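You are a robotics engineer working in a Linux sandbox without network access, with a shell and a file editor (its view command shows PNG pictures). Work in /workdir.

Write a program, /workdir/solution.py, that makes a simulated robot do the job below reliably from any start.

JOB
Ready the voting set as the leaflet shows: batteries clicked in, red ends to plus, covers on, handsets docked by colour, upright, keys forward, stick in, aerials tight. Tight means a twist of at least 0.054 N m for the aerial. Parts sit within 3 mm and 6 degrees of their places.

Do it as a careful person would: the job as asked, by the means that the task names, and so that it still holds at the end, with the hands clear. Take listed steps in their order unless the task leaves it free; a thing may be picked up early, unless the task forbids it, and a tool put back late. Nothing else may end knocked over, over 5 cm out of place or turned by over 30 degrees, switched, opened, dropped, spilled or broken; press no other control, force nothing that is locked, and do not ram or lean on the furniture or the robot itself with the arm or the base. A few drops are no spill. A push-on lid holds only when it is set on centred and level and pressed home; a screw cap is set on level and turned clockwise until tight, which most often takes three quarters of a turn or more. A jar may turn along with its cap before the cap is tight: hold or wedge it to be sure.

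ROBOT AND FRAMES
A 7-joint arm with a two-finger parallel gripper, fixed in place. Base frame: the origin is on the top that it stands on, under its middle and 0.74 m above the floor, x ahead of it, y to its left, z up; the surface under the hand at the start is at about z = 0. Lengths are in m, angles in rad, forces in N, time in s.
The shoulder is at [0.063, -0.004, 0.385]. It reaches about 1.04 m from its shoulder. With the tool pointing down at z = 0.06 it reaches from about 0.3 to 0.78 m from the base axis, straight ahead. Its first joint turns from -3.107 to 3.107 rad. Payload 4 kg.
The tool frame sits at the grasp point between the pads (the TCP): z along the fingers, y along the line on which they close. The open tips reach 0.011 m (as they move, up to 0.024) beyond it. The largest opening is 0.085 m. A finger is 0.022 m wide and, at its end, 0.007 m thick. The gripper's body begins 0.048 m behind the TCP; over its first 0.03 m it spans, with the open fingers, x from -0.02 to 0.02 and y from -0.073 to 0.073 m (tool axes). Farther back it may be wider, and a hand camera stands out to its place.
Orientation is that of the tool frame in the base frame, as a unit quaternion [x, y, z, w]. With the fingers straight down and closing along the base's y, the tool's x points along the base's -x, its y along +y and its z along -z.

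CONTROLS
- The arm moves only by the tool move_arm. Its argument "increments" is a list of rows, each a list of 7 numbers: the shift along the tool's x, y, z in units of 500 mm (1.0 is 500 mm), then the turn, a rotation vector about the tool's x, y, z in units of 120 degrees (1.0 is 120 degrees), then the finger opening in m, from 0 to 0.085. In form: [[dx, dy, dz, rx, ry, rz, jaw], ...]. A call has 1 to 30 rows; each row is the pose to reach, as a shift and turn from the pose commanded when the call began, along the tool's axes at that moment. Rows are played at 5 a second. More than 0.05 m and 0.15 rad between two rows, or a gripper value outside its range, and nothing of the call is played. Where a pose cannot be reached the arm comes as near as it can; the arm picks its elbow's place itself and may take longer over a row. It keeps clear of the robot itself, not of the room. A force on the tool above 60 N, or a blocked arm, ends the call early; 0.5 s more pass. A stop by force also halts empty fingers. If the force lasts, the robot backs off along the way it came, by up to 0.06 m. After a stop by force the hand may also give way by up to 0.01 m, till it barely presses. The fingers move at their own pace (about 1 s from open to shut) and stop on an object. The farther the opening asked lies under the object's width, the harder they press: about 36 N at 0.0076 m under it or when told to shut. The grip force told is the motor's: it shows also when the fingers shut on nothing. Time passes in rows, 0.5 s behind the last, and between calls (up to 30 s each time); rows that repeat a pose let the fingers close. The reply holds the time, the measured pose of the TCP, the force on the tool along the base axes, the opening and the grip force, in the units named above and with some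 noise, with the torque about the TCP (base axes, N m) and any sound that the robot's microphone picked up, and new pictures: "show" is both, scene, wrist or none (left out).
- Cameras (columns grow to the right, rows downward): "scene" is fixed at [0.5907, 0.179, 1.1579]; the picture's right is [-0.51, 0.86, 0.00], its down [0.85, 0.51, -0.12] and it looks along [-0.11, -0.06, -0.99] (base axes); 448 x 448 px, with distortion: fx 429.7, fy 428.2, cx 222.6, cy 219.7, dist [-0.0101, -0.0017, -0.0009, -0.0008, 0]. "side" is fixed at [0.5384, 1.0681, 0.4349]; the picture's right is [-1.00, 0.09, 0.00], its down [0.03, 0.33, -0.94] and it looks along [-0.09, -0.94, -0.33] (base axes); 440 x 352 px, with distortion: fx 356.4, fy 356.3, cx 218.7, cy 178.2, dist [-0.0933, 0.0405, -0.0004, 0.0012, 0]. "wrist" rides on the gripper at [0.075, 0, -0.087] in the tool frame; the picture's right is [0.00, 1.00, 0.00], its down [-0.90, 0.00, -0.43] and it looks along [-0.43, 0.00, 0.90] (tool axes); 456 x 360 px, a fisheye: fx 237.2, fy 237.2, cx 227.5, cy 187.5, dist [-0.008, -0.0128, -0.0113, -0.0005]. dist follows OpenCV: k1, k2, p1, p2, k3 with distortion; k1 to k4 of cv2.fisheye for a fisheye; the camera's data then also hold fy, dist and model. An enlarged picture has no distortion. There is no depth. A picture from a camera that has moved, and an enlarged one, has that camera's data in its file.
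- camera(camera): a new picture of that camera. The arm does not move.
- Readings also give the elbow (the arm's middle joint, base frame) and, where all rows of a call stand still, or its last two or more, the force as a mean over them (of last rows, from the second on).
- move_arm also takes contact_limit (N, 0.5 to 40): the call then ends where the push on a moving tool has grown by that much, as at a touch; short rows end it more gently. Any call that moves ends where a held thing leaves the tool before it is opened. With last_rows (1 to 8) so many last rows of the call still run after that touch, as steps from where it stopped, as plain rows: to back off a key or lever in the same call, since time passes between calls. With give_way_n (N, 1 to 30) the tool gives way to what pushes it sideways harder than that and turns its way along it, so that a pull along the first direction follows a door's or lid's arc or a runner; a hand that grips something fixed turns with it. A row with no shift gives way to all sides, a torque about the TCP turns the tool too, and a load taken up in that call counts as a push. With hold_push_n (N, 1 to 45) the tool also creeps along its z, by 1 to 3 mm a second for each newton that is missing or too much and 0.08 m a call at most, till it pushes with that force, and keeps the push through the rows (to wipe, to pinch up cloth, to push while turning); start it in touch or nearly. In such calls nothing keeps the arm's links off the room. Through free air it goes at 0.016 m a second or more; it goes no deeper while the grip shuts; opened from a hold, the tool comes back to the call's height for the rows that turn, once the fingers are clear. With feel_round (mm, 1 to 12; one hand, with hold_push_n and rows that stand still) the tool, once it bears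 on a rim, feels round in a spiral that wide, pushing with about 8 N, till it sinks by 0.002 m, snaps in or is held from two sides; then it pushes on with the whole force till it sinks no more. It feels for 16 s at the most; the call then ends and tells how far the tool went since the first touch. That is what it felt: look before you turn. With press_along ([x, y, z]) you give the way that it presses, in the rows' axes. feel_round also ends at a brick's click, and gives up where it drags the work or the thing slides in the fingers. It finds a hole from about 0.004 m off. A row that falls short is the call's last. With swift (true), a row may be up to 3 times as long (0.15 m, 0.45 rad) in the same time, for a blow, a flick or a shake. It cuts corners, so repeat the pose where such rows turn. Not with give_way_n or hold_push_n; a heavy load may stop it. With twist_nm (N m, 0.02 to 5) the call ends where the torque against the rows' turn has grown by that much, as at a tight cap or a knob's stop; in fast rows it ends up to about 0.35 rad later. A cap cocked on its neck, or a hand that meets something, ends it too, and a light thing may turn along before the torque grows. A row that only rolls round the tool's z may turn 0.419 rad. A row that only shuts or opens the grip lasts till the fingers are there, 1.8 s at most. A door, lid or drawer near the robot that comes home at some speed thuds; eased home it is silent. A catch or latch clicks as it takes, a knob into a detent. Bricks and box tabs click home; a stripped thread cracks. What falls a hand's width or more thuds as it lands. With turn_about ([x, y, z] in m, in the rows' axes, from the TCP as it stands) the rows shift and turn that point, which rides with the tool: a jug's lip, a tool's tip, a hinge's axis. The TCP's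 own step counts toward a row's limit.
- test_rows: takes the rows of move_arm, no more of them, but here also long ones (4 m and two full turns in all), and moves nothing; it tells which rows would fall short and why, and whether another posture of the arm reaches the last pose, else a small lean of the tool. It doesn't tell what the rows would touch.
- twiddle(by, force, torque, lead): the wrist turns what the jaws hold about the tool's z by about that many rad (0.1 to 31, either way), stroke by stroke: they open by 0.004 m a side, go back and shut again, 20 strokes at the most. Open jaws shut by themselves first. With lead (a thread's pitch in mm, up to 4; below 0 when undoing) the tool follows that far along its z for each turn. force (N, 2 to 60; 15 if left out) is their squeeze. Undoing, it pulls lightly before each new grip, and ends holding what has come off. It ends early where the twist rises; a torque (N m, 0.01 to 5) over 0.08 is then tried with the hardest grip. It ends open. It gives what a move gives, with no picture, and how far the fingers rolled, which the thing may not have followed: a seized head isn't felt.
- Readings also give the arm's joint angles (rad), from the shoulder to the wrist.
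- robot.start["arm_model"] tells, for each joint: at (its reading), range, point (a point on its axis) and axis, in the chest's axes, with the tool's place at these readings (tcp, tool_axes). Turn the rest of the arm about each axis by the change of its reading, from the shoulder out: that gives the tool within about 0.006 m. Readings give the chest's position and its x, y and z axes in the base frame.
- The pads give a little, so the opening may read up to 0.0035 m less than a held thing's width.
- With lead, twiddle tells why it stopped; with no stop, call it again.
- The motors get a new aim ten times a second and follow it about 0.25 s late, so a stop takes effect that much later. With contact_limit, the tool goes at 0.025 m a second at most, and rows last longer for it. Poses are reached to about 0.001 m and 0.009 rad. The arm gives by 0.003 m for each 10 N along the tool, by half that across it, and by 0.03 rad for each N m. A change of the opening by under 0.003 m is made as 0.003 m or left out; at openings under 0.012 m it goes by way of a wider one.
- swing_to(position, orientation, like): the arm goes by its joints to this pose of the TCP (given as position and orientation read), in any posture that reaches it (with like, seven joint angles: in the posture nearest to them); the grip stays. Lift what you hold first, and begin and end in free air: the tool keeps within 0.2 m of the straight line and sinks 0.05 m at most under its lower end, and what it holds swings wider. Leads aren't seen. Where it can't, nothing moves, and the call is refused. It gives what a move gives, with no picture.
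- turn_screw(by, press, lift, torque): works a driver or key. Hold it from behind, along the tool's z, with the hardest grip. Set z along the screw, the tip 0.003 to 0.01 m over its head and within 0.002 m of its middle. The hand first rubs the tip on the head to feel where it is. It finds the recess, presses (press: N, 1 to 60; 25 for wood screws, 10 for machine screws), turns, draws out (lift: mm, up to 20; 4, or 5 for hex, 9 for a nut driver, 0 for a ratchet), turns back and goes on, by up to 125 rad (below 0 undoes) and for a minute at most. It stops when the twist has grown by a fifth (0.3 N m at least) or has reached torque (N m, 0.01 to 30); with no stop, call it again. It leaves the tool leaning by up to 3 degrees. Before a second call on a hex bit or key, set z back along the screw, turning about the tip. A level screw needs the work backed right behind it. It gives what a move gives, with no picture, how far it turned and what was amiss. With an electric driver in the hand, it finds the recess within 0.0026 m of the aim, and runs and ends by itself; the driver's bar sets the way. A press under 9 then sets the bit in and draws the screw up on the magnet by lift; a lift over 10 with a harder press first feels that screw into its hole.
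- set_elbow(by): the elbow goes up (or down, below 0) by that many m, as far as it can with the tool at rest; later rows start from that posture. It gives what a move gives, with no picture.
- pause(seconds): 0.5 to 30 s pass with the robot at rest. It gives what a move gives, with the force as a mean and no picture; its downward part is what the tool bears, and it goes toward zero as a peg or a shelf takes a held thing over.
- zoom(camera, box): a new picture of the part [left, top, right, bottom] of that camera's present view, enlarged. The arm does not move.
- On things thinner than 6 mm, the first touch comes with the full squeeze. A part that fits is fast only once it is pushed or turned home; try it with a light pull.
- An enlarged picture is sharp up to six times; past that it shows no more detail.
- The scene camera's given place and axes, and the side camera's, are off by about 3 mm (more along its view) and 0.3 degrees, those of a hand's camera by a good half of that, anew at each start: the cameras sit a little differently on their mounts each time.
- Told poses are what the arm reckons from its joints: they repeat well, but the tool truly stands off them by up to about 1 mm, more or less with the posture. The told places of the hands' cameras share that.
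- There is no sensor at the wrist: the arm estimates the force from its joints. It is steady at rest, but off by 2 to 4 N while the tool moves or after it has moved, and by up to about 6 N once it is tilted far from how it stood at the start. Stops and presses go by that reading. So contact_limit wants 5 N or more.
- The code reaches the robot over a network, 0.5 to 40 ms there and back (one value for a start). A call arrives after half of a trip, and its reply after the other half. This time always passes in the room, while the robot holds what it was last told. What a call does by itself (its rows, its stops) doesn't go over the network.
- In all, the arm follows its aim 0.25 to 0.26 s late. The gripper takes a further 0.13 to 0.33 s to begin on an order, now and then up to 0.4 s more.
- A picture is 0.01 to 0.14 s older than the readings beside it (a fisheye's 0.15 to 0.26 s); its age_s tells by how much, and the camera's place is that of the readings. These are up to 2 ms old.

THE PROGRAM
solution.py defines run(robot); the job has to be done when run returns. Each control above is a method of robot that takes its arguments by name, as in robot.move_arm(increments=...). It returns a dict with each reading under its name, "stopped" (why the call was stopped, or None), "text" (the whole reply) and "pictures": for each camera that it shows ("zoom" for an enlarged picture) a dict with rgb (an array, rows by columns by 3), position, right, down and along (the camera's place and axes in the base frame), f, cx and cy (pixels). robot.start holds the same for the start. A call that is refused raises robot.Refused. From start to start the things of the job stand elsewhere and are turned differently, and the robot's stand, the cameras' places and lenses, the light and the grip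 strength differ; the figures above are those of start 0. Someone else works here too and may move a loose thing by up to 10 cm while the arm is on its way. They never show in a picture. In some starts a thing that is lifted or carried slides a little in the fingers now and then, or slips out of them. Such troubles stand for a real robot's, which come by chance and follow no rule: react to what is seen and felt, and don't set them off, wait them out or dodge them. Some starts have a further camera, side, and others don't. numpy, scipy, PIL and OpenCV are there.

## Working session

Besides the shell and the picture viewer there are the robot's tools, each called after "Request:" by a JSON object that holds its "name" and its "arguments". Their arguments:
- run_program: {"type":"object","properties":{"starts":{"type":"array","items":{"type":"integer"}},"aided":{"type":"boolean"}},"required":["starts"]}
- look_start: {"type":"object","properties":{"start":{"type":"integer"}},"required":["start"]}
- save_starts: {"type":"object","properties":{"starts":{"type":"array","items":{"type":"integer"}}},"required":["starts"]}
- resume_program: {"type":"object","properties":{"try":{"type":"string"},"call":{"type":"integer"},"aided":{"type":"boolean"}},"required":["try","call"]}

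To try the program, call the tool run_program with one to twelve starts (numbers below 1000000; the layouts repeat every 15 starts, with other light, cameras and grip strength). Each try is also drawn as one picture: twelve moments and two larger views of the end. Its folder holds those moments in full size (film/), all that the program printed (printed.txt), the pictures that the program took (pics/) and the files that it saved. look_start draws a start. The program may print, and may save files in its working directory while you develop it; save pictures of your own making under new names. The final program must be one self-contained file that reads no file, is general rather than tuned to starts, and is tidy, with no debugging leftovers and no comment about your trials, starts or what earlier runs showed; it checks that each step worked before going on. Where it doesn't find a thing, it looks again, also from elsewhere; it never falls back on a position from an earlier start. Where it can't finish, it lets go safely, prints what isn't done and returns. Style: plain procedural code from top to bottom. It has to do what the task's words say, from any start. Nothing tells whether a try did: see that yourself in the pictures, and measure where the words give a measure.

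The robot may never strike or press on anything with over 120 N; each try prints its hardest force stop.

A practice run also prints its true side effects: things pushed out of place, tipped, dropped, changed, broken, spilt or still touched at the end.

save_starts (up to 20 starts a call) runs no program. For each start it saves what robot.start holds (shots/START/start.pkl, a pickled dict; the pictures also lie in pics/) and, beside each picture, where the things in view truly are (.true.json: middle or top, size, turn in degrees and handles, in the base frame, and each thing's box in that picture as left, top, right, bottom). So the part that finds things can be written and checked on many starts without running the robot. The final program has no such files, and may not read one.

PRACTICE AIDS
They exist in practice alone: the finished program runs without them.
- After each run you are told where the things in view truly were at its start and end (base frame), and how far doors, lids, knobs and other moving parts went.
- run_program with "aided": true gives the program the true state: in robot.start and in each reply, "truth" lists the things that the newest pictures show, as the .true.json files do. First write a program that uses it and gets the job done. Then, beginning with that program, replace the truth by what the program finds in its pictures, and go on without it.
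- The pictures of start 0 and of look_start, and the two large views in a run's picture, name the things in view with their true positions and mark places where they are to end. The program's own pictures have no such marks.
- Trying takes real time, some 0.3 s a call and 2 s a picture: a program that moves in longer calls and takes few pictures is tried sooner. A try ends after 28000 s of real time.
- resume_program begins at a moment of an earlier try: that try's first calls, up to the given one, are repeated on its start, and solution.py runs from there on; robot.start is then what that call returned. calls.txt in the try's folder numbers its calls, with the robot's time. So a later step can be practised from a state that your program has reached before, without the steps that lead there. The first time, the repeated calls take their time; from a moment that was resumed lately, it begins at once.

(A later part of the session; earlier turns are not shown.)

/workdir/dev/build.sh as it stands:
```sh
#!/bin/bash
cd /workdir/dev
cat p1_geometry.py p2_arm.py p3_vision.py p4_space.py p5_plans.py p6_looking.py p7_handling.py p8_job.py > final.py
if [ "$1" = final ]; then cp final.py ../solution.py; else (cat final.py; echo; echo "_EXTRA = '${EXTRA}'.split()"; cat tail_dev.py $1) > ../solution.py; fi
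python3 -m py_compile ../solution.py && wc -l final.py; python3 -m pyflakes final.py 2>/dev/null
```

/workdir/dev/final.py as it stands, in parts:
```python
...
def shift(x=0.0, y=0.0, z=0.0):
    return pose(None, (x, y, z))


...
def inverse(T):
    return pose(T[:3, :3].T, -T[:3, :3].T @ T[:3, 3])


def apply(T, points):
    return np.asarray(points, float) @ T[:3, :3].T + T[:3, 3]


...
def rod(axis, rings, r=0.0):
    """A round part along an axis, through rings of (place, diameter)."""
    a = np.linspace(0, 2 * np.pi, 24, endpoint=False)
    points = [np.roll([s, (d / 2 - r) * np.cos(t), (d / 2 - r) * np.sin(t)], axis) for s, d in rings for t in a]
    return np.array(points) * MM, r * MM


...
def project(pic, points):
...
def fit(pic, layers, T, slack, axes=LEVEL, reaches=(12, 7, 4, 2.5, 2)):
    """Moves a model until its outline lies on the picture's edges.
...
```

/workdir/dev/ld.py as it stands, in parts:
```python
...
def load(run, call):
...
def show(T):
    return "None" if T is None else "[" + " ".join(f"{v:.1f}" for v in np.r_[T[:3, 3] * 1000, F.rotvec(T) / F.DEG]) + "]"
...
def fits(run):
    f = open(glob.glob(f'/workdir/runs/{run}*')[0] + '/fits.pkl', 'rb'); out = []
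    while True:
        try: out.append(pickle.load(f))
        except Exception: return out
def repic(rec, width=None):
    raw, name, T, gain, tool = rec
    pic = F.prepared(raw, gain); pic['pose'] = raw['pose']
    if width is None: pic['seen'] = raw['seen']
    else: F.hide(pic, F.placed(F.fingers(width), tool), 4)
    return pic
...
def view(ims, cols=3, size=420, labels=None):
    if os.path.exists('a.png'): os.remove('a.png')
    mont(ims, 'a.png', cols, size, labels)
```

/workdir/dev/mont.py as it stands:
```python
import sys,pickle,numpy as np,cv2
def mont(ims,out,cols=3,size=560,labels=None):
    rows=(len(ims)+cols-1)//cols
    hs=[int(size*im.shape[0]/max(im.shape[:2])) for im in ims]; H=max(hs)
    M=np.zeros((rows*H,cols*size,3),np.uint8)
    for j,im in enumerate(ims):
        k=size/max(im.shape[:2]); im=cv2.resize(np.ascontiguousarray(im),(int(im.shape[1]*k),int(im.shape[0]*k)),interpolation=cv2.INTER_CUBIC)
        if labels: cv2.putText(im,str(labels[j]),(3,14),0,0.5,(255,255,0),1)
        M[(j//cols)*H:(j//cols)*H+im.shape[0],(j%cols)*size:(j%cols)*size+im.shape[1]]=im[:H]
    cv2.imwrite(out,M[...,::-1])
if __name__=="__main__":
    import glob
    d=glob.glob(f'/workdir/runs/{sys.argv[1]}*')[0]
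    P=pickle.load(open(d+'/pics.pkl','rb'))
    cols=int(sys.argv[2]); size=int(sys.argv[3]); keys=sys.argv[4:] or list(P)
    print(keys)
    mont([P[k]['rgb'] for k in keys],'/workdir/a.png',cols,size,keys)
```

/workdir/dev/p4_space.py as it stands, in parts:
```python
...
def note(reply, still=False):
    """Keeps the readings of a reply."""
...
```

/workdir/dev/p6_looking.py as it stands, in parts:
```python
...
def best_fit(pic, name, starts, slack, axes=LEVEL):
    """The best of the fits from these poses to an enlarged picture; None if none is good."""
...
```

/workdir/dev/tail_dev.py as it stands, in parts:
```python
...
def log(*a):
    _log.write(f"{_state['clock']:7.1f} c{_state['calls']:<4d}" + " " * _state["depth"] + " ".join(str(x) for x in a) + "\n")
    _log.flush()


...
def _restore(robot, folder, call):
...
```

```bash
cd /workdir/dev; cat p8_job.py tail_dev.py x.py
```

```text
# ---------------------------------------------------------------- the job

def straight(grasp):
    return grasp["pitch"] == 0 and grasp["offset"] == 0


def need(*wanted):
    for name in wanted:
        if world[name]["pose"] is None:
            trouble(f"the {name} has not been found")


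def cells(handset, sides=(-1, 1)):
    """The poses of a handset's empty cells; the red end points to the plus mark, at the top."""
    filled = [world[name]["seat"][1, 3] for name in family(handset) if world[name]["kind"] == "battery"]
    return [(world[handset]["pose"] @ shift(0.003, side * 0.009, 0), 0) for side in sides
            if not any(side * y > 0 for y in filled)]


def lay_ready(handset):
    """Sees that a handset lies on its keys where batteries and cover can be set in from above."""
    need(handset)
    H = world[handset]["pose"]
    paths = [[H @ hand_down((0.003, 0, z), a) for z in (0.09, 0.025)] for a in (0, np.pi)]
    cost = passable(paths, hand_balls(0.066), obstacles(family(handset)))[1]
    if H[2, 2] < 0.9 or cost.max() > 2.5 or cost.min() > 0.8:
        move_aside(handset, [LEVEL])


def fit_battery(handset, count):
    if len(family(handset)) > count:
        return
    lay_ready(handset)
    loose = [name for name in names("battery") if not world[name]["home"] and world[name]["pose"] is not None]
    if not loose:
        trouble("no further battery has been found")
    loose.sort(key=lambda name: gap(world[name]["pose"], world[handset]["pose"])[0])

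    def goals():
        return [(moved(cell, 0.008 * Z), cost) for cell, cost in cells(handset)]

    def suits(grasp):
        return straight(grasp) and grasp["width"] < 0.02

    if not any(take_for(name, suits, goals, family(handset)) for name in loose):
        name = next((name for name in loose if open_grasps(name, grasps(name), obstacles([name]))), loose[0])
        move_aside(name, [LEVEL])
        if not take_for(name, suits, goals, family(handset)):
            trouble(f"the {name} cannot be brought to the {handset}")
    goal = line_up(goals, handset)
    if not world[handset].get("top known"):
        trouble(f"the plus marks in the {handset} do not show")
    feel_in(goal, 0.0036)
    press(bot["tool"][2, 3] - 0.002, 2)
    name, snaps = let_go(0.003), bot["snaps"]
    put(name, moved(goal, -0.004 * Z))
    press_home(goal[:3, 3] + 0.0034 * Z, 0.004)
    if bot["snaps"] == snaps:
        trouble(f"the {name} did not click in")
    put(name, moved(goal, -0.008 * Z), handset)
    world[name]["home"] = True


def fit_cover(colour):
    name, handset = f"{colour} cover", f"{colour} handset"
    if world[name]["home"]:
        return
    lay_ready(handset)
    need(name)

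    def goals():
        return [(world[handset]["pose"] @ flat(0.003, 0, 0.0135, a), 0) for a in (0, np.pi)]

    def suits(grasp):
        return straight(grasp) and grasp["width"] < 0.06

    if not take_for(name, suits, goals, family(handset)):
        move_aside(name, [LEVEL])
        if not take_for(name, suits, goals, family(handset)):
            trouble(f"the {name} cannot be brought to its handset")
    goal = line_up(goals, handset)
    snaps = bot["snaps"]
    ahead = goal[:3, 0] * np.sign(goal[:3, 0] @ bot["tool"][:3, 0])
    edge = goal[:3, 3] + 0.033 * ahead - 0.0055 * Z
    tilted = shift(*edge) @ turn(np.cross(Z, ahead), 6 * DEG) @ shift(*-edge) @ goal
    feel_in(moved(tilted, -0.002 * ahead), 0.0035)
    glide(moved(tilted, 0.002 * ahead) @ inverse(bot["held"]), stride=0.001)
    glide(moved(goal, 0.005 * ahead) @ inverse(bot["held"]), stride=0.001)
    press(bot["tool"][2, 3] - 0.007, 4)
    pushed = shift(*(world[name]["pose"] - goal)[:2, 3])
    put(handset, pushed @ world[handset]["pose"])
    let_go()
    press_home(apply(pushed, goal[:3, 3]), 0.002)
    if bot["snaps"] == snaps:
        trouble(f"the {name} did not click on")
    put(name, moved(pushed @ goal, -0.0072 * Z), handset)
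    world[name]["home"] = True


def slot(colour):
    """The pose of a docked handset: upright, with its keys toward the stripe."""
    return world["dock"]["pose"] @ flat(bot["slots"][colour], -0.0161, 0.0605, -90 * DEG) @ UPRIGHT["handset"]


def dock_handset(colour):
    name = f"{colour} handset"
    if world[name]["home"]:
        return
    need(name, "dock")

    def goals():
        return [(moved(slot(colour), 0.018 * Z), 0)]

    def suits(grasp):
        return straight(grasp) and grasp["width"] > 0.04

    if world[name]["pose"][2, 0] < 0.9 or not take_for(name, suits, goals):
        move_aside(name, [UPRIGHT["handset"]])
        if not take_for(name, suits, goals):
            trouble(f"the {name} cannot be brought to the dock")
    lower_to(line_up(goals, "dock"), 0.02)
    locate("dock", slot(colour)[:3, 3])
    feel_in(goals()[0][0], 0.006, 3)
    level = (slot(colour) @ inverse(bot["held"]))[2, 3]
    if press(level - 0.004, 10, 0.002) > level + 0.004:
        nudge(0.03 * Z, stride=0.005)
        trouble(f"the {name} sticks in its slot")
    let_go(0.005)
    put(name, slot(colour), "dock")
    world[name]["home"] = True
    nudge(0.055 * Z, stride=0.015)


def plug_stick():
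    name = "stick"
    if world[name]["home"]:
        return
    need(name, "dock")

    def goals():
        return [(world["dock"]["pose"] @ flat(0.04, 0.04, 0.0415, a), 0) for a in (0, np.pi)]

    def suits(grasp):
        return abs(grasp["pitch"]) < 0.3 and grasp["width"] > 0.015

    if world[name]["pose"][2, 2] < 0.9 or not take_for(name, suits, goals):
        move_aside(name, [LEVEL])
        if not take_for(name, suits, goals):
            trouble("the stick cannot be brought to its port")
    goal = line_up(goals, "dock")
    lower_to(goal, 0.02)
    locate("dock", goal[:3, 3])
    goal = min(goals(), key=lambda option: gap(option[0], goal)[1])[0]
    snaps = bot["snaps"]
    feel_in(goal, 0.0035, 2.5)
    press(bot["tool"][2, 3] - 0.008, 20, 0.002)
    let_go(0.005)
    put(name, goal, "dock")
    if bot["snaps"] == snaps:
        press_home(goal[:3, 3] + 0.0225 * Z, 0.005)
    else:
        nudge(0.05 * Z, stride=0.015)
    if bot["snaps"] == snaps:
        trouble("the stick did not click in")
    put(name, moved(goal, -0.0058 * Z), "dock")
    world[name]["home"] = True


def screw_aerial(side):
    need("dock")
    loose = [name for name in names("aerial") if not world[name]["home"] and world[name]["pose"] is not None]
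    if not loose:
        trouble("no further aerial has been found")
    name = min(loose, key=lambda name: np.linalg.norm(world[name]["pose"][:2, 3]))

    def goals():
        return [(world["dock"]["pose"] @ flat(side * 0.115, 0.042, 0.0735, a * DEG), 0) for a in range(0, 360, 45)]

    if world[name]["pose"][2, 2] < 0.9 or not take_for(name, straight, goals):
        move_aside(name, [LEVEL])
        if not take_for(name, straight, goals):
            trouble(f"the {name} cannot be brought to its stud")
    goal = line_up(goals, "dock")
    lower_to(goal, 0.02)
    locate("dock", goal[:3, 3])
    goal = min(goals(), key=lambda option: gap(option[0], goal)[1])[0]
    feel_in(goal, 0.003, 2.5)
    press(bot["tool"][2, 3] - 0.003, 3)
    bot["holds"] = None
    put(name, goal, "dock")
    turned, tight = 0.0, False
    while not tight and turned < 45:
        reply = note(bot["robot"].twiddle(by=15, force=20, torque=0.075, lead=1.0))
        turned += float(reply["text"].split("fingers rolled:")[1].split()[0]) + 0.1
        tight = "twist" in (reply["stopped"] or "")
    bot["jaw"] = bot["width"]
    set_jaw(0.024)
    nudge(0.055 * Z, stride=0.015)
    if not tight:
        trouble(f"the {name} does not come tight")
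    put(name, moved(goal, -0.0045 * Z), "dock")
    world[name]["home"] = True


def attempt(what, step, *arguments):
    """Does a step; after trouble it frees the hand, looks again and repeats it. Tells whether it is done."""
    for repeat in range(6):
        try:
            if repeat:
                free_hand()
                survey()
            step(*arguments)
            return True
        except (RuntimeError, bot["robot"].Refused) as why:
            print(f"{what}: {why}")
    return False


def get_ready():
    need("dock", "leaflet")
    calibrate()
    align_scene()


def work():
    steps = [(f"batteries in the {colour} handset", fit_battery, f"{colour} handset", count)
             for colour in COLOURS for count in (1, 2)]
    steps += [(f"the {colour} cover", fit_cover, colour) for colour in COLOURS]
    steps += [(f"docking the {colour} handset", dock_handset, colour) for colour in COLOURS]
    steps += [("the stick", plug_stick), ("the left aerial", screw_aerial, -1), ("the right aerial", screw_aerial, 1)]
    while steps and attempt(*steps[0]):
        steps.pop(0)
    free_hand()
    park(world["dock"]["pose"][None, :3, 3])
    print("Not done: " + "; ".join(dict.fromkeys(step[0] for step in steps)) if steps else "The voting set is ready.")


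def run(robot):
    world.clear()
    bot.clear()
    bot.update({"robot": robot, "holds": None, "snaps": 0, "jaw": 0.085, "gain": np.ones(3),
                "mount error": LEVEL, "scene error": np.zeros(3)})
    note(robot.start)
    read_arm_model(robot.start)
    add("leaflet", "leaflet", "print")
    add("dock", "dock", "dark")
    for kind, colour in itertools.product(("handset", "cover"), COLOURS):
        add(f"{colour} {kind}", kind, colour)
    for number in range(1, 7):
        add(f"battery {number}", "battery", "yellow")
    for name in ("rack", "holder", "stick", "aerial 1", "aerial 2"):
        add(name, name.split()[0], PAINT[name.split()[0]])
    first = from_above([scene_picture(robot.start["pictures"]["scene"])])
    bot["table"] = spots_on(first, cv2.erode(first["table"], disc(50)), 0.02)
    nudge(max(0.45 - bot["tool"][2, 3], 0) * Z)
    survey()

    attempt("finding the things", get_ready)
    work()


# ================================================================ development logging
import pickle, traceback, time, functools
_log = open("log.txt", "w")
_state = {"depth": 0, "n": 0, "clock": 0, "calls": 0}


def log(*a):
    _log.write(f"{_state['clock']:7.1f} c{_state['calls']:<4d}" + " " * _state["depth"] + " ".join(str(x) for x in a) + "\n")
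    _log.flush()


def show(T):
    return "None" if T is None else "[" + " ".join(f"{v:.1f}" for v in np.r_[T[:3, 3] * 1000, rotvec(T) / DEG]) + "]"


def _brief(v):
    if isinstance(v, np.ndarray):
        return show(v) if v.shape == (4, 4) else str(np.round(v, 4).tolist()) if v.size < 8 else "arr"
        return "{" + " ".join(f"{k}={v[k]:.3f}" for k in ("pitch", "offset", "width", "opening", "cost", "total") if k in v) + "}"
    if isinstance(v, float):
        return f"{v:.4f}"
    return "fn" if callable(v) else "list" if isinstance(v, list) and v and not isinstance(v[0], str) else str(v)


def _trace(name, result=True):
    inner = globals()[name]

    def outer(*a, **k):
        log(name, *map(_brief, a))
        _state["depth"] += 1
        try:
            r = inner(*a, **k)
            if r is not None and result:
                log("->", _brief(r))
            return r
        finally:
            _state["depth"] -= 1
    globals()[name] = outer


for _n in ("survey park take line_up press feel_in set_down move_aside press_home free_hand fit_battery fit_cover dock_handset "
           "plug_stick screw_aerial calibrate align_scene spot trouble let_go").split() + _EXTRA:
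    _trace(_n)
_note = note


def note(reply, still=False):
    _state["clock"] = reply["clock"]
    _note(reply, still)
    heard = [l for l in reply["text"].split("\n") if l.startswith(("heard", "fingers rolled"))]
    if reply["stopped"] or heard:
        log("!!", (reply["stopped"] or "")[:110], heard, "z", round(reply["position"][2] * 1000, 1), "F", reply["force"], "w", reply["width"])
    _all.write(f"{reply['clock']} c{_state['calls']} {show(bot['tool'])} F {reply['force']} M {reply['torque']} w {reply['width']} {reply['grip_force']} q {reply['joint angles']}\n")
    return reply


_all = open("all.txt", "w")
_fit = fit
_fits = []


def fit(pic, layers, T, slack, axes=LEVEL, reaches=(12, 7, 4, 2.5, 2)):
    T2, share = _fit(pic, layers, T, slack, axes, reaches)
    _fits.append((pic, layers, T, T2, share))
    return T2, share


def _draw_fit(what, name):
    if not _fits:
        return
    now = world[name]["pose"] if name else None
    pic, layers, T, T2, share = next((f for f in _fits if f[3] is now), max(_fits, key=lambda f: f[4]))
    _state["n"] += 1
    im = np.clip(pic["image"] * (0.6 + 0.4 * pic["seen"][..., None]), 0, 255).astype(np.uint8)
    for shape, _ in layers:
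        s, n, b = outline(pic, shape, T2)
        for u in project(pic, apply(T2, s)) + n * b[:, None] if len(s) else ():
            cv2.circle(im, tuple(int(v) for v in np.round(np.clip(u, -999, 999) * 8)), 5, (255, 0, 255), -1, cv2.LINE_AA, 3)
    cv2.imwrite(f"f{_state['n']:03d}.jpg", im[..., ::-1])
    pickle.dump(({k: v for k, v in pic.items() if k not in ("image", "hsv", "maps")}, name, _fits[0][2], bot["gain"], bot["tool"]), _pics)
    log(f"{what} f{_state['n']:03d}", name, "d", show(inverse(_fits[0][2]) @ T2), f"share {share:.2f}", "at", show(T2))


_pics = open("fits.pkl", "wb")


def _watch(fn):
    inner = globals()[fn]

    def outer(*a, **k):
        name = a[0] if a else bot["holds"]
        _fits.clear()
        try:
            return inner(*a, **k)
        finally:
            _draw_fit(fn, name)
    globals()[fn] = outer


for _n in ("regard", "locate", "calibrate"):
    _watch(_n)
_spot = spot


def spot(pic, wanted):
    r = _spot(pic, wanted)
    _state["n"] += 1
    im = np.clip(pic["image"] * (0.6 + 0.4 * pic["seen"][..., None]), 0, 255).astype(np.uint8)
    for name, thing in world.items():
        if thing["pose"] is not None and name not in r:
            for P, _ in body_of(name):
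                cv2.polylines(im, [cv2.convexHull(project(pic, P).astype(np.int32))], True, (255, 0, 255), 1)
    cv2.imwrite(f"f{_state['n']:03d}.jpg", im[100:-100, 100:, ::-1])
    log(f"overview f{_state['n']:03d}")
    return r


_look_around = look_around


def look_around():
    before = {n: t["pose"] for n, t in world.items()}
    _look_around()
    for n, T in before.items():
        if T is not None and not world[n]["on"] and (gap(T, world[n]["pose"])[0] > 0.004 or gap(T, world[n]["pose"])[1] > 0.08):
            log("moved", n, show(inverse(T) @ world[n]["pose"]))


_top_mark = top_mark


def top_mark(pic, name, T):
    r = _top_mark(pic, name, T)
    _state["marks"] = _state.get("marks", []) + [r]
    if len(_state["marks"]) == 2:
        log("top lead %.2f" % (_state["marks"][0] - r))
        _state["marks"] = []
    return r


class _Robot:
    def __init__(self, robot):
        self._robot, self.Refused, self.start = robot, robot.Refused, robot.start

    def __getattr__(self, name):
        def call(**k):
            if name in ("move_arm", "swing_to", "twiddle"):
                pickle.dump(({k: v for k, v in bot.items() if k != "robot"}, world), _states.setdefault("f", open("states.pkl", "wb")) if "f" not in _states else _states["f"])
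                pickle.dump(_state["calls"], _states["f"])
            _state["calls"] += 1
            try:
                return getattr(self._robot, name)(**k)
            except self.Refused as e:
                log("REFUSED", name, str(e)[:200])
                raise
        return call


_states = {}
_run = run


def run(robot):
    try:
        if robot.start["clock"] == 0:
            pickle.dump(robot.start, open("start.pkl", "wb"))
            _run(_Robot(robot))
        else:
            _resume(_Robot(robot))
    except Exception:
        log(traceback.format_exc())
        print("CRASH", traceback.format_exc()[-300:])
    log("end")
    _all.close()
    _pics.close()


def _restore(robot, folder, call):
    import glob, os
    folder = glob.glob("/workdir/runs/" + folder + "*")[0]
    f = open(folder + "/states.pkl", "rb")
    while True:
        try:
            s, c = pickle.load(f), pickle.load(f)
        except Exception:
            break
        if c > call:
            break
        state = s
    bot.update(state[0]); world.update(state[1])
    bot["robot"] = robot
    _state["calls"] = call
    now = robot.start
    path = folder + "/start.pkl"
    robot.start = pickle.load(open(path if os.path.exists(path) else "/workdir/shots/%s/start.pkl" % folder.split("start")[-1], "rb"))
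    pickle.dump(robot.start, open("start.pkl", "wb"))
    if "position" in now:
        note(now)

def _ang(robot, tag):
    r = robot.camera(camera="wrist")
    t = r["truth"]
    t = t if isinstance(t, list) else t.get("things", t)
    log(tag, [x for x in t if "aerial" in str(x) and "rack" not in str(x)][:2])


def _resume(robot):
    _restore(robot, "024", 904)
    name, side = "aerial 2", -1

    def goals():
        return [(world["dock"]["pose"] @ flat(side * 0.115, 0.042, 0.0735, a * DEG), 0) for a in range(0, 360, 45)]
    take_for(name, straight, goals)
    goal = line_up(goals, "dock")
    lower_to(goal, 0.02)
    locate("dock", goal[:3, 3])
    goal = min(goals(), key=lambda option: gap(option[0], goal)[1])[0]
    feel_in(goal, 0.003, 2.5)
    press(bot["tool"][2, 3] - 0.003, 3)
    bot["holds"] = None
    _ang(robot, "start")
    for k in range(8):
        r = note(robot.twiddle(by=6.0, force=20, torque=0.02, lead=1.0))
        log(r["stopped"], r["joint angles"][6])
        _ang(robot, "after")
        if r["stopped"] and "twist" in r["stopped"]:
            break
    for tq in (0.02, 0.04, 0.06, 0.08, 0.08):
        r = note(robot.twiddle(by=1.5, force=20, torque=tq, lead=1.0))
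        log(tq, r["stopped"], r["joint angles"][6], r["torque"])
        _ang(robot, "after")
```

View /workdir/start0/pics/000_scene.png

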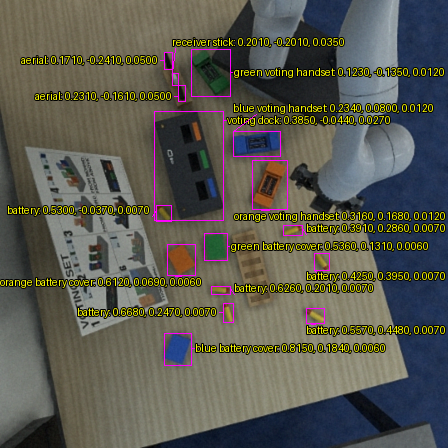

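```bash
cd /workdir; ls runs; cat dev/lg.sh dev/rd.sh dev/sm.sh dev/m.py dev/ld.py dev/ed.py; cut -c1-420 runs/025_start8/log.txt | tail -40
```

```text
002_start2
004_start8
005_start2
005_start8
005_start9
006_start8
007_start8
008_start8
009_start8
010_start8
011_start8
012_start8
013_start8
014_start8
015_start8
016_start8
017_start8
018_start8
019_start8
020_start8
021_start2
021_start8
021_start9
022_start8
023_start8
024_start8
025_start8
#!/bin/bash
# lg.sh RUN [from_call [to_call]] : compact log
d=$(ls -d /workdir/runs/$1*|head -1)
awk -v a=${2:-0} -v b=${3:-99999} '{c=substr($2,2)+0} ($2 !~ /^c/) || (c>=a && c<=b)' $d/log.txt | sed -e 's/-0\.0\b/0/g' -e 's/ 0\.0\b/ 0/g' -e 's/; the commanded pose.*measured o//' -e 's/^ *//' | cut -c1-${W:-150}
#!/bin/bash
# rd.sh RUN from to : readings
d=$(ls -d /workdir/runs/$1*|head -1)
awk -v a=$2 -v b=$3 '{c=substr($2,2)+0} (c>=a && c<=b)' $d/all.txt | cut -d"${D:-q}" -f1
#!/bin/bash
# sm.sh RUN... : summary of steps and troubles
for r in "$@"; do d=$(ls -d /workdir/runs/$r*|head -1); echo "== $d"
grep -E -e "^ *[0-9.]+ c[0-9]+ +(move_aside|trouble|REFUSED|moved|Traceback|end|shift_dock)" -e '!! [a-z]' -e "Error" $d/log.txt | sed -e 's/-0\.0\b/0/g' -e 's/ 0\.0\b/ 0/g' -e 's/; the commanded pose.*measured o//' -e 's/^ *//' -e 's/  */ /g' -e 's/stopped in row [0-9]*: //' | cut -c1-${W:-130}; done
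import sys, cv2, os
from mont import mont
run = sys.argv[1]; ids = sys.argv[2:]
import glob
run = glob.glob(f'/workdir/runs/{run}*')[0]
ims = [cv2.imread(f'{run}/f{int(i):03d}.jpg') for i in ids]
import numpy as np
n=len(ims); cols = 1 if n==1 else 2 if n<=4 else 3 if n<=9 else 4
size = {1:900,2:560,3:420,4:330}[cols]
rows=(n+cols-1)//cols
out=np.zeros((rows*size,cols*size,3),np.uint8)
for k,(im,i) in enumerate(zip(ims,ids)):
    s=size/max(im.shape[:2]); im=cv2.resize(im,None,fx=s,fy=s,interpolation=cv2.INTER_AREA if s<1 else cv2.INTER_CUBIC)[:size,:size]
    cv2.putText(im,str(i),(4,18),0,0.6,(0,255,255),2)
    out[k//cols*size:k//cols*size+im.shape[0],k%cols*size:k%cols*size+im.shape[1]]=im
if os.path.exists('a.png'): os.remove('a.png')
cv2.imwrite('a.png',out)
import pickle, sys, numpy as np
sys.path.insert(0, '/workdir/dev')
import final as F
def load(run, call):
    import glob; f = open(glob.glob(f'/workdir/runs/{run}*')[0] + '/states.pkl', 'rb'); best = None
    while True:
        try:
            s = pickle.load(f); c = pickle.load(f)
        except Exception: break
        if c > call: break
        best = s, c
    (b, w), c = best
    F.bot.clear(); F.bot.update(b); F.world.clear(); F.world.update(w)
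    return c
def show(T):
    return "None" if T is None else "[" + " ".join(f"{v:.1f}" for v in np.r_[T[:3, 3] * 1000, F.rotvec(T) / F.DEG]) + "]"
import glob, cv2, os
def fits(run):
    f = open(glob.glob(f'/workdir/runs/{run}*')[0] + '/fits.pkl', 'rb'); out = []
    while True:
        try: out.append(pickle.load(f))
        except Exception: return out
def repic(rec, width=None):
    raw, name, T, gain, tool = rec
    pic = F.prepared(raw, gain); pic['pose'] = raw['pose']
    if width is None: pic['seen'] = raw['seen']
    else: F.hide(pic, F.placed(F.fingers(width), tool), 4)
    return pic
def overlay(pic, layers, T, gamma=1):
    im = np.clip(255 * (pic["image"] / 255) ** gamma * (0.6 + 0.4 * pic["seen"][..., None]), 0, 255).astype(np.uint8)
    for shape, _ in layers:
        s, n, b = F.outline(pic, shape, T)
        for u in F.project(pic, F.apply(T, s)) + n * b[:, None] if len(s) else ():
            cv2.circle(im, tuple(int(v) for v in np.round(np.clip(u, -999, 999) * 8)), 5, (255, 0, 255), -1, cv2.LINE_AA, 3)
    return im
from mont import mont
def view(ims, cols=3, size=420, labels=None):
    if os.path.exists('a.png'): os.remove('a.png')
    mont(ims, 'a.png', cols, size, labels)
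import sys
def sub(path, old, new, count=1):
    s = open(path).read()
    if s.count(old) < 1: raise SystemExit(f"NOT FOUND in {path}: {old[:70]!r}")
    if count == 1 and s.count(old) > 1: raise SystemExit(f"AMBIGUOUS in {path}: {old[:70]!r}")
    open(path, 'w').write(s.replace(old, new))
def func(path, name, new):
    """replace top-level function `name` with text `new` (empty removes it)"""
    import re
    s = open(path).read()
    m = re.search(r'^def %s\(.*?(?=^\S|\Z)' % name, s, re.S | re.M)
    # the signature line itself starts in column 0, so search from the next line
    i = s.index('def %s(' % name) if s.startswith('def %s(' % name) else s.index('\ndef %s(' % name) + 1
    j = s.index('\n', i) + 1
    m = re.search(r'^\S', s[j:], re.M)
    k = j + m.start() if m else len(s)
    tail = s[k:]
    body = new.strip('\n')
    s = s[:i] + ((body + ('\n\n\n' if tail else '\n')) if body else '') + tail
    open(path, 'w').write(s)
 1056.4 c904 take aerial 2 fn
 1062.0 c910  locate f001 aerial 2 d [4.4 -0.3 0.2 0.3 0.2 -0.0] share 0.69 at [252.6 -253.2 49.7 0.3 -0.3 -154.5]
 1070.5 c916  -> {pitch=0.000 offset=0.000 width=0.011 opening=0.027 cost=0.083 total=0.164}
 1070.5 c916 line_up fn dock
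 1075.6 c920  regard f002 aerial 2 d [0.2 -0.0 0.4 0.1 -0.1 -0.0] share 0.76 at [643.5 40.6 155.0 -0.1 -0.1 -46.1]
 1075.6 c922  locate f003 dock d [0.1 0.5 -0.2 0.0 0.0 0.0] share 0.99 at [531.7 -10.2 21.7 -0.0 0.0 -136.0]
 1075.6 c922  -> [643.6 39.4 95.2 0.0 0.0 -46.0]
 1084.0 c930 locate f004 dock d [0.5 -0.2 0.2 0.0 0.0 -0.0] share 0.99 at [531.2 -10.5 21.9 -0.0 0.0 -136.1]
 1084.0 c930 feel_in [643.2 39.1 95.4 0.0 0.0 -46.1] 0.0030 2.5000
 1089.7 c936  press 0.1370 3.5000
 1092.5 c940   -> 0.1406
 1099.5 c941  !! stopped in row 5: it sank and bears again, or is held from two sides; the commanded pose is now the measured o [] z 136.8 F [-1.0, 0.6, 2.0] w 0.0112
 1101.0 c942 press 0.1338 3
 1102.5 c944  -> 0.1368
 1102.5 c945 start [{'name': 'aerial', 'centre': [0.343, -0.21, 0.05], 'size': [0.014, 0.014, 0.091], 'yaw': -155.0, 'tilt': 0, 'foot_top_z': [0.004, 0.095]}, {'name': 'aerial', 'centre': [0.646, 0.039, 0.095], 'size': [0.014, 0.014, 0.091], 'yaw': -46.0, 'tilt': 0, 'foot_top_z': [0.049, 0.14]}]
 1136.2 c946 !!  ['fingers rolled: 6.004'] z 136.6 F [-1.2, 0.3, -1.6] w 0.0172
 1136.2 c946 None -1.461
 1136.2 c947 after [{'name': 'aerial', 'centre': [0.343, -0.21, 0.05], 'size': [0.014, 0.014, 0.091], 'yaw': -155.0, 'tilt': 0, 'foot_top_z': [0.004, 0.095]}, {'name': 'aerial', 'centre': [0.646, 0.039, 0.094], 'size': [0.014, 0.014, 0.091], 'yaw': -28.0, 'tilt': 0, 'foot_top_z': [0.048, 0.139]}]
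 1179.8 c948 !! the twist at the wrist rose to the torque asked for ['fingers rolled: 2.199'] z 136.0 F [-0.6, -1.6, 0.0] w 0.0165
 1179.8 c948 the twist at the wrist rose to the torque asked for -0.672
 1179.8 c949 after [{'name': 'aerial', 'centre': [0.343, -0.21, 0.05], 'size': [0.014, 0.014, 0.091], 'yaw': -155.0, 'tilt': 0, 'foot_top_z': [0.004, 0.095]}, {'name': 'aerial', 'centre': [0.646, 0.039, 0.093], 'size': [0.014, 0.014, 0.091], 'yaw': -154.0, 'tilt': 0, 'foot_top_z': [0.048, 0.139]}]
 1189.3 c950 !!  ['fingers rolled: 1.501'] z 135.9 F [-1.4, 0.4, -1.5] w 0.0172
 1189.3 c950 0.02 None -1.958 [-0.07, -0.3, -0.1]
 1189.3 c951 after [{'name': 'aerial', 'centre': [0.343, -0.21, 0.05], 'size': [0.014, 0.014, 0.091], 'yaw': -155.0, 'tilt': 0, 'foot_top_z': [0.004, 0.095]}, {'name': 'aerial', 'centre': [0.646, 0.039, 0.093], 'size': [0.014, 0.014, 0.091], 'yaw': 120.0, 'tilt': 0, 'foot_top_z': [0.048, 0.139]}]
 1203.8 c952 !!  ['fingers rolled: 1.501'] z 135.6 F [-0.8, -1.2, -1.2] w 0.0165
 1203.8 c952 0.04 None -2.356 [0.11, -0.11, 0.07]
 1203.8 c953 after [{'name': 'aerial', 'centre': [0.343, -0.21, 0.05], 'size': [0.014, 0.014, 0.091], 'yaw': -155.0, 'tilt': 0, 'foot_top_z': [0.004, 0.095]}, {'name': 'aerial', 'centre': [0.646, 0.039, 0.093], 'size': [0.014, 0.014, 0.091], 'yaw': 35.0, 'tilt': 0, 'foot_top_z': [0.047, 0.138]}]
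 1217.8 c954 !!  ['fingers rolled: 1.501'] z 135.5 F [0.6, 0.3, -0.2] w 0.0172
 1217.8 c954 0.06 None -2.763 [0.0, -0.08, -0.04]
 1217.8 c955 after [{'name': 'aerial', 'centre': [0.343, -0.21, 0.05], 'size': [0.014, 0.014, 0.091], 'yaw': -155.0, 'tilt': 0, 'foot_top_z': [0.004, 0.095]}, {'name': 'aerial', 'centre': [0.646, 0.039, 0.093], 'size': [0.014, 0.014, 0.091], 'yaw': -51.0, 'tilt': 0, 'foot_top_z': [0.047, 0.138]}]
 1238.8 c956 !!  ['fingers rolled: 1.501'] z 134.8 F [-0.2, -1.2, -0.2] w 0.0165
 1238.8 c956 0.08 None -2.246 [0.19, -0.18, -0.07]
 1238.8 c957 after [{'name': 'aerial', 'centre': [0.343, -0.21, 0.05], 'size': [0.014, 0.014, 0.091], 'yaw': -155.0, 'tilt': 0, 'foot_top_z': [0.004, 0.095]}, {'name': 'aerial', 'centre': [0.646, 0.039, 0.092], 'size': [0.014, 0.014, 0.091], 'yaw': -137.0, 'tilt': 0, 'foot_top_z': [0.047, 0.138]}]
 1252.9 c958 !!  ['fingers rolled: 1.501'] z 134.2 F [0.0, 0.7, -0.3] w 0.0172
 1252.9 c958 0.08 None -2.646 [-0.08, -0.14, -0.1]
 1252.9 c959 after [{'name': 'aerial', 'centre': [0.343, -0.21, 0.05], 'size': [0.014, 0.014, 0.091], 'yaw': -155.0, 'tilt': 0, 'foot_top_z': [0.004, 0.095]}, {'name': 'aerial', 'centre': [0.646, 0.039, 0.092], 'size': [0.014, 0.014, 0.091], 'yaw': 138.0, 'tilt': 0, 'foot_top_z': [0.047, 0.138]}]
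 1252.9 c959 end
```

```bash
cd /workdir/dev; cat > x.py <<'EOF'

def _ang(robot, tag):
    r = robot.camera(camera="wrist")
    t = r["truth"]
    t = t if isinstance(t, list) else t.get("things", t)
    log(tag, [(x["centre"], x["yaw"], x["tilt"]) for x in t if x["name"] in ("aerial", "voting dock")])


def _resume(robot):
    _restore(robot, "025", 959)
    _ang(robot, "start")
    for k in range(8):
        r = note(robot.twiddle(by=6.0, force=20, torque=0.04, lead=1.0))
        log(r["text"][:900].replace("\n", " | "))
        _ang(robot, "after")
        if r["stopped"] and "twist" in r["stopped"]:
            break
    for tq in (0.04, 0.06, 0.06, 0.08, 0.08, 0.1, 0.12):
        r = note(robot.twiddle(by=1.5, force=20, torque=tq, lead=1.0))
        log(tq, r["stopped"], r["joint angles"][6], r["torque"])
        _ang(robot, "after")
EOF
./build.sh x.py
```

```text
1763 final.py
```

Request:
{"name": "resume_program", "arguments": {"try": "025_start8", "call": 959, "aided": true}}

```text
start 8: the program ran to its end; ended at 1397 s after 19 calls; force stops 0; side effects: none; picture: runs/026_start8/film.png
truly, at the start (base frame, m): voting dock middle [0.532, -0.01, 0.027], turned -136.0 degrees; blue voting handset middle [0.324, 0.155, 0.012], turned -116.0 degrees; green voting handset middle [0.2, 0.052, 0.012], turned -125.0 degrees; orange voting handset middle [0.452, 0.229, 0.012], turned -25.0 degrees; battery middle [0.586, 0.42, 0.007], turned 54.0 degrees; battery middle [0.644, 0.258, 0.007], turned 21.0 degrees; blue battery cover middle [0.826, 0.295, 0.006], turned 168.0 degrees; battery middle [0.492, 0.409, 0.007], turned 36.0 degrees; battery middle [0.54, 0.369, 0.007], turned 82.0 degrees; green battery cover middle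 [0.599, 0.189, 0.006], turned -137.0 degrees; battery middle [0.481, 0.32, 0.007], turned -30.0 degrees; battery middle [0.717, 0.296, 0.007], turned 56.0 degrees; orange battery cover middle [0.711, 0.134, 0.006], turned -86.0 degrees; aerial middle [0.343, -0.21, 0.05], turned -155.0 degrees; aerial middle [0.253, -0.253, 0.05], turned -155.0 degrees; receiver stick middle [0.298, -0.232, 0.035], turned -155.0 degrees
truly, at the end (base frame, m): voting dock middle [0.533, -0.011, 0.027], turned -136.0 degrees; blue voting handset middle [0.58, 0.055, 0.083], turned -46.0 degrees; green voting handset middle [0.522, 0.001, 0.083], turned -46.0 degrees; orange voting handset middle [0.464, -0.054, 0.083], turned -46.0 degrees; blue battery cover middle [0.584, 0.051, 0.086], turned -128.0 degrees; green battery cover middle [0.527, -0.004, 0.086], turned 43.0 degrees; orange battery cover middle [0.468, -0.058, 0.086], turned -52.0 degrees; aerial middle [0.343, -0.21, 0.05], turned -155.0 degrees; aerial middle [0.646, 0.039, 0.091], turned -45.0 degrees; receiver stick middle [0.532, -0.067, 0.058], turned -137.0 degrees; leaflet middle [0.672, -0.184, 0.133], turned -129.0 degrees; cell rack middle [0.604, 0.315, 0.005], turned -135.0 degrees
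```

```bash
cd /workdir; cut -c1-1000 runs/026_start8/log.txt; ls runs/026_start8; cat runs/026_start8/printed.txt
```

```text
 1252.9 c960 start [([0.533, -0.011, 0.027], -136.0, 0), ([0.343, -0.21, 0.05], -155.0, 0), ([0.646, 0.039, 0.092], 138.0, 0)]
 1287.7 c961 !!  ['fingers rolled: 6.004'] z 133.2 F [-1.3, -0.1, -0.2] w 0.0172
 1287.7 c961 clock: 1287.7 | position: [0.646, 0.0393, 0.1332] | orientation: [-0.188, 0.982, -0.005, 0.012] | force: [-1.3, -0.1, -0.2] | mean force: [-1.27, -0.07, -0.22] | torque: [-0.04, -0.33, 0.07] | width: 0.0172 | grip_force: 0.0 | joint angles: [0.4, 0.991, 0.651, 1.346, -0.646, 0.991, -2.389] | elbow: [0.3889, 0.131, 0.6119] | chest position: [-0.0001, -0.0001, 0.3847] | chest axes: [[1.0, 0.0, 0.0], [0.0, 1.0, 0.0], [0.0, 0.0, 1.0]] | fingers rolled: 6.004 | strokes: 3
 1287.7 c962 after [([0.533, -0.011, 0.027], -136.0, 0), ([0.343, -0.21, 0.05], -155.0, 0), ([0.646, 0.039, 0.091], 153.0, 0)]
 1314.5 c963 !! the twist at the wrist rose to the torque asked for ['fingers rolled: 2.548'] z 133.5 F [1.1, -0.6, -0.5] w 0.0172
 1314.5 c963 clock: 1314.5 | position: [0.6455, 0.0389, 0.1335] | orientation: [-0.647, 0.762, -0.009, 0.01] | force: [1.1, -0.6, -0.5] | mean force: [1.1, -0.58, -0.51] | torque: [-0.04, 0.12, -0.25] | width: 0.0172 | grip_force: 0.0 | joint angles: [0.279, 0.941, 0.41, 1.346, -0.415, 0.911, -1.508] | elbow: [0.3899, 0.0891, 0.6311] | chest position: [-0.0001, -0.0001, 0.3847] | chest axes: [[1.0, 0.0, 0.0], [0.0, 1.0, 0.0], [0.0, 0.0, 1.0]] | fingers rolled: 2.548 | strokes: 3 | stopped: the twist at the wrist rose to the torque asked for
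 1314.5 c964 after [([0.533, -0.011, 0.027], -136.0, 0), ([0.343, -0.21, 0.05], -155.0, 0), ([0.646, 0.039, 0.091], -28.0, 0)]
 1326.1 c965 !! the twist at the wrist rose to the torque asked for ['fingers rolled: 0.035'] z 133.7 F [-0.4, 1.3, -1.3] w 0.0165
 1326.1 c965 0.04 the twist at the wrist rose to the torque asked for -1.524 [-0.43, -0.09, -0.03]
 1326.1 c966 after [([0.533, -0.011, 0.027], -136.0, 0), ([0.343, -0.21, 0.05], -155.0, 0), ([0.646, 0.039, 0.091], -30.0, 0)]
 1337.9 c967 !! the twist at the wrist rose to the torque asked for ['fingers rolled: 0.035'] z 133.3 F [0.2, -0.1, -1.9] w 0.0165
 1337.9 c967 0.06 the twist at the wrist rose to the torque asked for -1.604 [-0.01, -0.03, -0.05]
 1337.9 c968 after [([0.533, -0.011, 0.027], -136.0, 0), ([0.343, -0.21, 0.05], -155.0, 0), ([0.646, 0.039, 0.091], -37.0, 0)]
 1349.3 c969 !! the twist at the wrist rose to the torque asked for ['fingers rolled: 0.035'] z 133.2 F [0.2, -1.7, -0.6] w 0.0176
 1349.3 c969 0.06 the twist at the wrist rose to the torque asked for -1.62 [0.0, 0.01, -0.27]
 1349.3 c970 after [([0.533, -0.011, 0.027], -136.0, 0), ([0.343, -0.21, 0.05], -155.0, 0), ([0.646, 0.039, 0.091], -39.0, 0)]
 1361.0 c971 !! the twist at the wrist rose to the torque asked for ['fingers rolled: 0.017'] z 132.8 F [-0.9, -0.4, -0.2] w 0.0176
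 1361.0 c971 0.08 the twist at the wrist rose to the torque asked for -1.658 [-0.22, -0.17, -0.17]
 1361.0 c972 after [([0.533, -0.011, 0.027], -136.0, 0), ([0.343, -0.21, 0.05], -155.0, 0), ([0.646, 0.039, 0.091], -42.0, 0)]
 1372.7 c973 !! the twist at the wrist rose to the torque asked for ['fingers rolled: 0.035'] z 132.5 F [-0.4, -0.1, -0.7] w 0.0176
 1372.7 c973 0.08 the twist at the wrist rose to the torque asked for -1.691 [0.03, -0.01, -0.15]
 1372.7 c974 after [([0.533, -0.011, 0.027], -136.0, 0), ([0.343, -0.21, 0.05], -155.0, 0), ([0.646, 0.039, 0.091], -42.0, 0)]
 1384.8 c975 !! the twist at the wrist rose to the torque asked for ['fingers rolled: 0.035'] z 132.3 F [0.5, -0.7, -1.3] w 0.0165
 1384.8 c975 0.1 the twist at the wrist rose to the torque asked for -1.852 [0.05, -0.02, 0.05]
 1384.8 c976 after [([0.533, -0.011, 0.027], -136.0, 0), ([0.343, -0.21, 0.05], -155.0, 0), ([0.646, 0.039, 0.091], -45.0, 0)]
 1396.8 c977 !! the twist at the wrist rose to the torque asked for ['fingers rolled: 0.035'] z 132.5 F [-0.8, 0.2, -0.4] w 0.0176
 1396.8 c977 0.12 the twist at the wrist rose to the torque asked for -2.011 [0.06, -0.39, -0.04]
 1396.8 c978 after [([0.533, -0.011, 0.027], -136.0, 0), ([0.343, -0.21, 0.05], -155.0, 0), ([0.646, 0.039, 0.091], -45.0, 0)]
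 1396.8 c978 end
all.txt
calls.txt
film
film.png
fits.pkl
log.txt
pics
printed.txt
solution.py
start.pkl
states.pkl
```

```bash
cd /workdir/dev; cat > t.py <<'EOF'
from ld import *
load('025', 930)
fs = fits('025')
ims=[]
for rec in fs[2:4]:
    pic = repic(rec)
    T,share = F.best_fit(pic,'dock',[rec[2]],(0.004,0.004,0.0006,0,0,0.05)),0
    print(show(T))
    im = np.clip(255*(pic['image']/255)**0.6,0,255).astype(np.uint8)
    c = F.project(pic, F.apply(T, [(-0.115,0.042,0.027)]))[0]
    k=5
    x0,y0=int(c[0])-60,int(c[1])-60
    crop=cv2.resize(im[y0:y0+120,x0:x0+120],None,fx=k,fy=k,interpolation=cv2.INTER_CUBIC)
    for z,d in ((22,13),(27,13),(32,6)):
        a=np.linspace(0,2*np.pi,24,endpoint=False)
        P=np.column_stack([-115+d/2*np.cos(a),42+d/2*np.sin(a),np.full(24,z)])*F.MM
        for u in F.project(pic,F.apply(T,P)):
            cv2.circle(crop,(int((u[0]-x0+0.5)*k),int((u[1]-y0+0.5)*k)),1,(255,0,255),-1)
    ims.append(crop); ims.append(im)
view(ims,2,560)
EOF
python3 t.py
```

```text
[531.7 -10.2 21.7 -0.0 0.0 -136.0]
[531.2 -10.5 21.9 -0.0 0.0 -136.1]
```

View /workdir/dev/a.png

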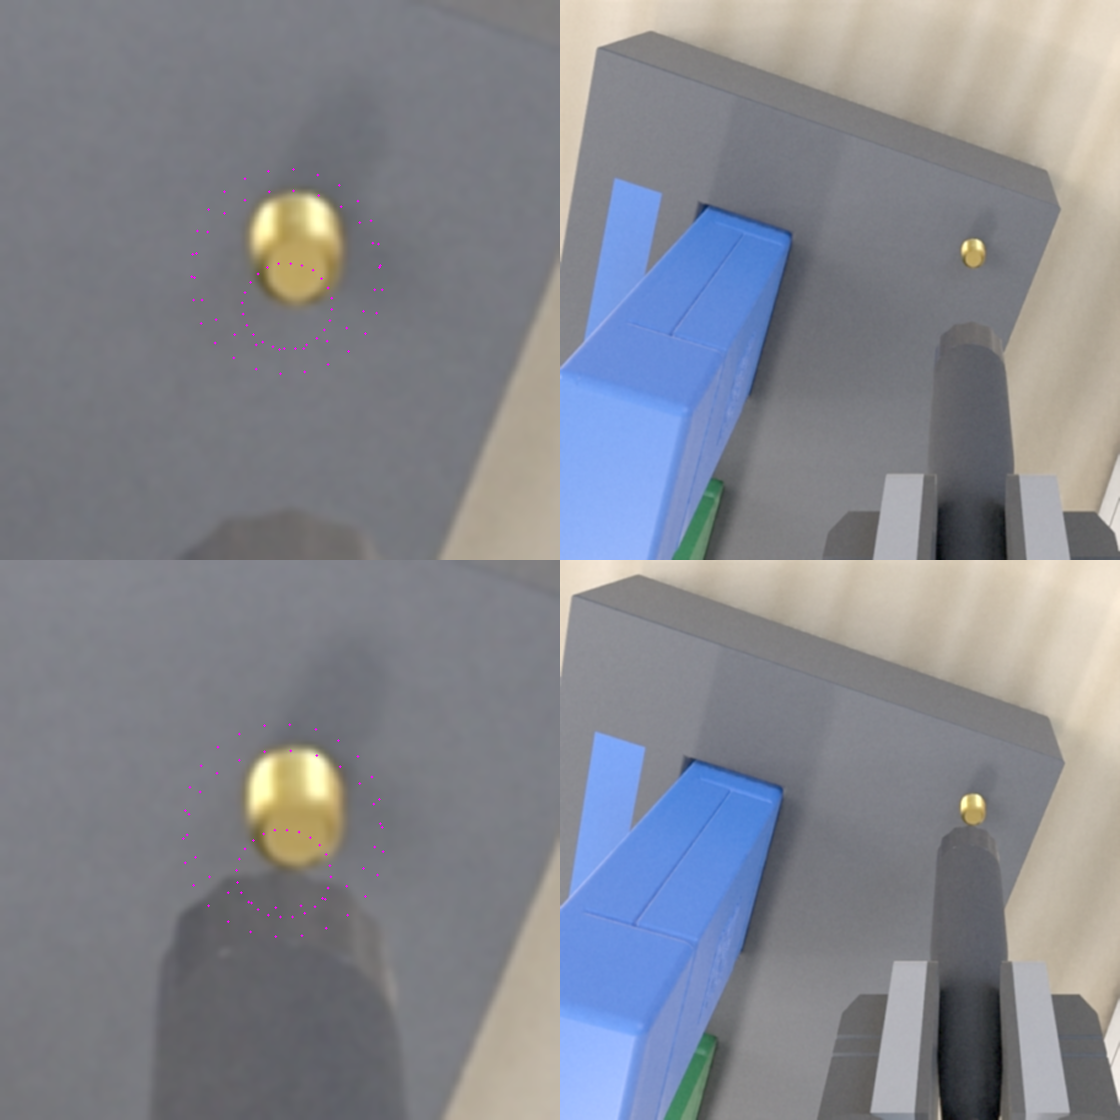

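```bash
cd /workdir/dev; cat > t.py <<'EOF'
from ld import *
ims=[]
for run,call,idx in (('025',930,(2,3)),('024',904,None),('023',826,None)):
    load(run, call)
    fs = [f for f in fits(run) if f[1]=='dock']
    for rec in fs:
        pic = repic(rec)
        T = F.best_fit(pic,'dock',[rec[2]],(0.004,0.004,0.0006,0,0,0.05))
        if T is None: continue
        for side in (-1,1):
            S = T @ F.shift(side*0.115,0.042,0.022)
            c = F.project(pic,S[:3,3])[0]
            if not (20<c[0]<pic['rgb'].shape[1]-20 and 20<c[1]<pic['rgb'].shape[0]-20) or pic['seen'][int(c[1]),int(c[0])]<1: continue
            out=[]
            for h in (7,8,9,10):
                lay=[([F.rod(2,[(0,6.3),(h-1,6.3),(h,4.5)])],'bright')]
                S2,sh=F.fit(pic,lay,S,(0.003,0.003,0,0,0,0),reaches=(9,6,4,2.5,2,2))
                out.append((h,np.round((F.inverse(T)@S2)[:2,3]*1000,1).tolist(),round(sh,2)))
            print(run,side,np.round((F.inverse(T)@pic['pose'])[:3,3]*1000),out)
EOF
python3 t.py
```

```text
025 -1 [-187.   15.  264.] [(7, [-116.7, 42.1], np.float64(0.69)), (8, [-116.7, 42.1], np.float64(0.59)), (9, [-116.7, 42.1], np.float64(0.61)), (10, [-116.7, 42.1], np.float64(0.54))]
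025 -1 [-187.   15.  223.] [(7, [-116.7, 42.1], np.float64(0.83)), (8, [-116.7, 42.1], np.float64(0.83)), (9, [-116.7, 42.1], np.float64(0.8)), (10, [-116.7, 42.1], np.float64(0.8))]
024 1 [ 40. 117. 215.] [(7, [117.3, 42.0], np.float64(0.87)), (8, [117.5, 41.8], np.float64(0.64)), (9, [116.3, 42.9], np.float64(0.56)), (10, [115.9, 43.3], np.float64(0.51))]
024 1 [ 40. 121. 174.] [(7, [117.6, 41.8], np.float64(0.97)), (8, [117.6, 41.7], np.float64(0.66)), (9, [116.4, 43.0], np.float64(0.65)), (10, [115.9, 43.5], np.float64(0.6))]
024 -1 [-191.   36.  264.] [(7, [-116.8, 41.9], np.float64(0.69)), (8, [-116.8, 41.9], np.float64(0.65)), (9, [-116.8, 41.9], np.float64(0.61)), (10, [-116.8, 41.9], np.float64(0.58))]
023 -1 [-80.  59. 284.] [(7, [-117.0, 41.7], np.float64(0.9)), (8, [-117.0, 41.7], np.float64(0.97)), (9, [-117.0, 41.7], np.float64(0.84)), (10, [-117.0, 41.7], np.float64(0.75))]
023 -1 [-80.  57. 246.] [(7, [-117.1, 41.7], np.float64(0.87)), (8, [-117.1, 41.7], np.float64(0.94)), (9, [-117.2, 41.7], np.float64(0.76)), (10, [-117.2, 41.7], np.float64(0.64))]
```

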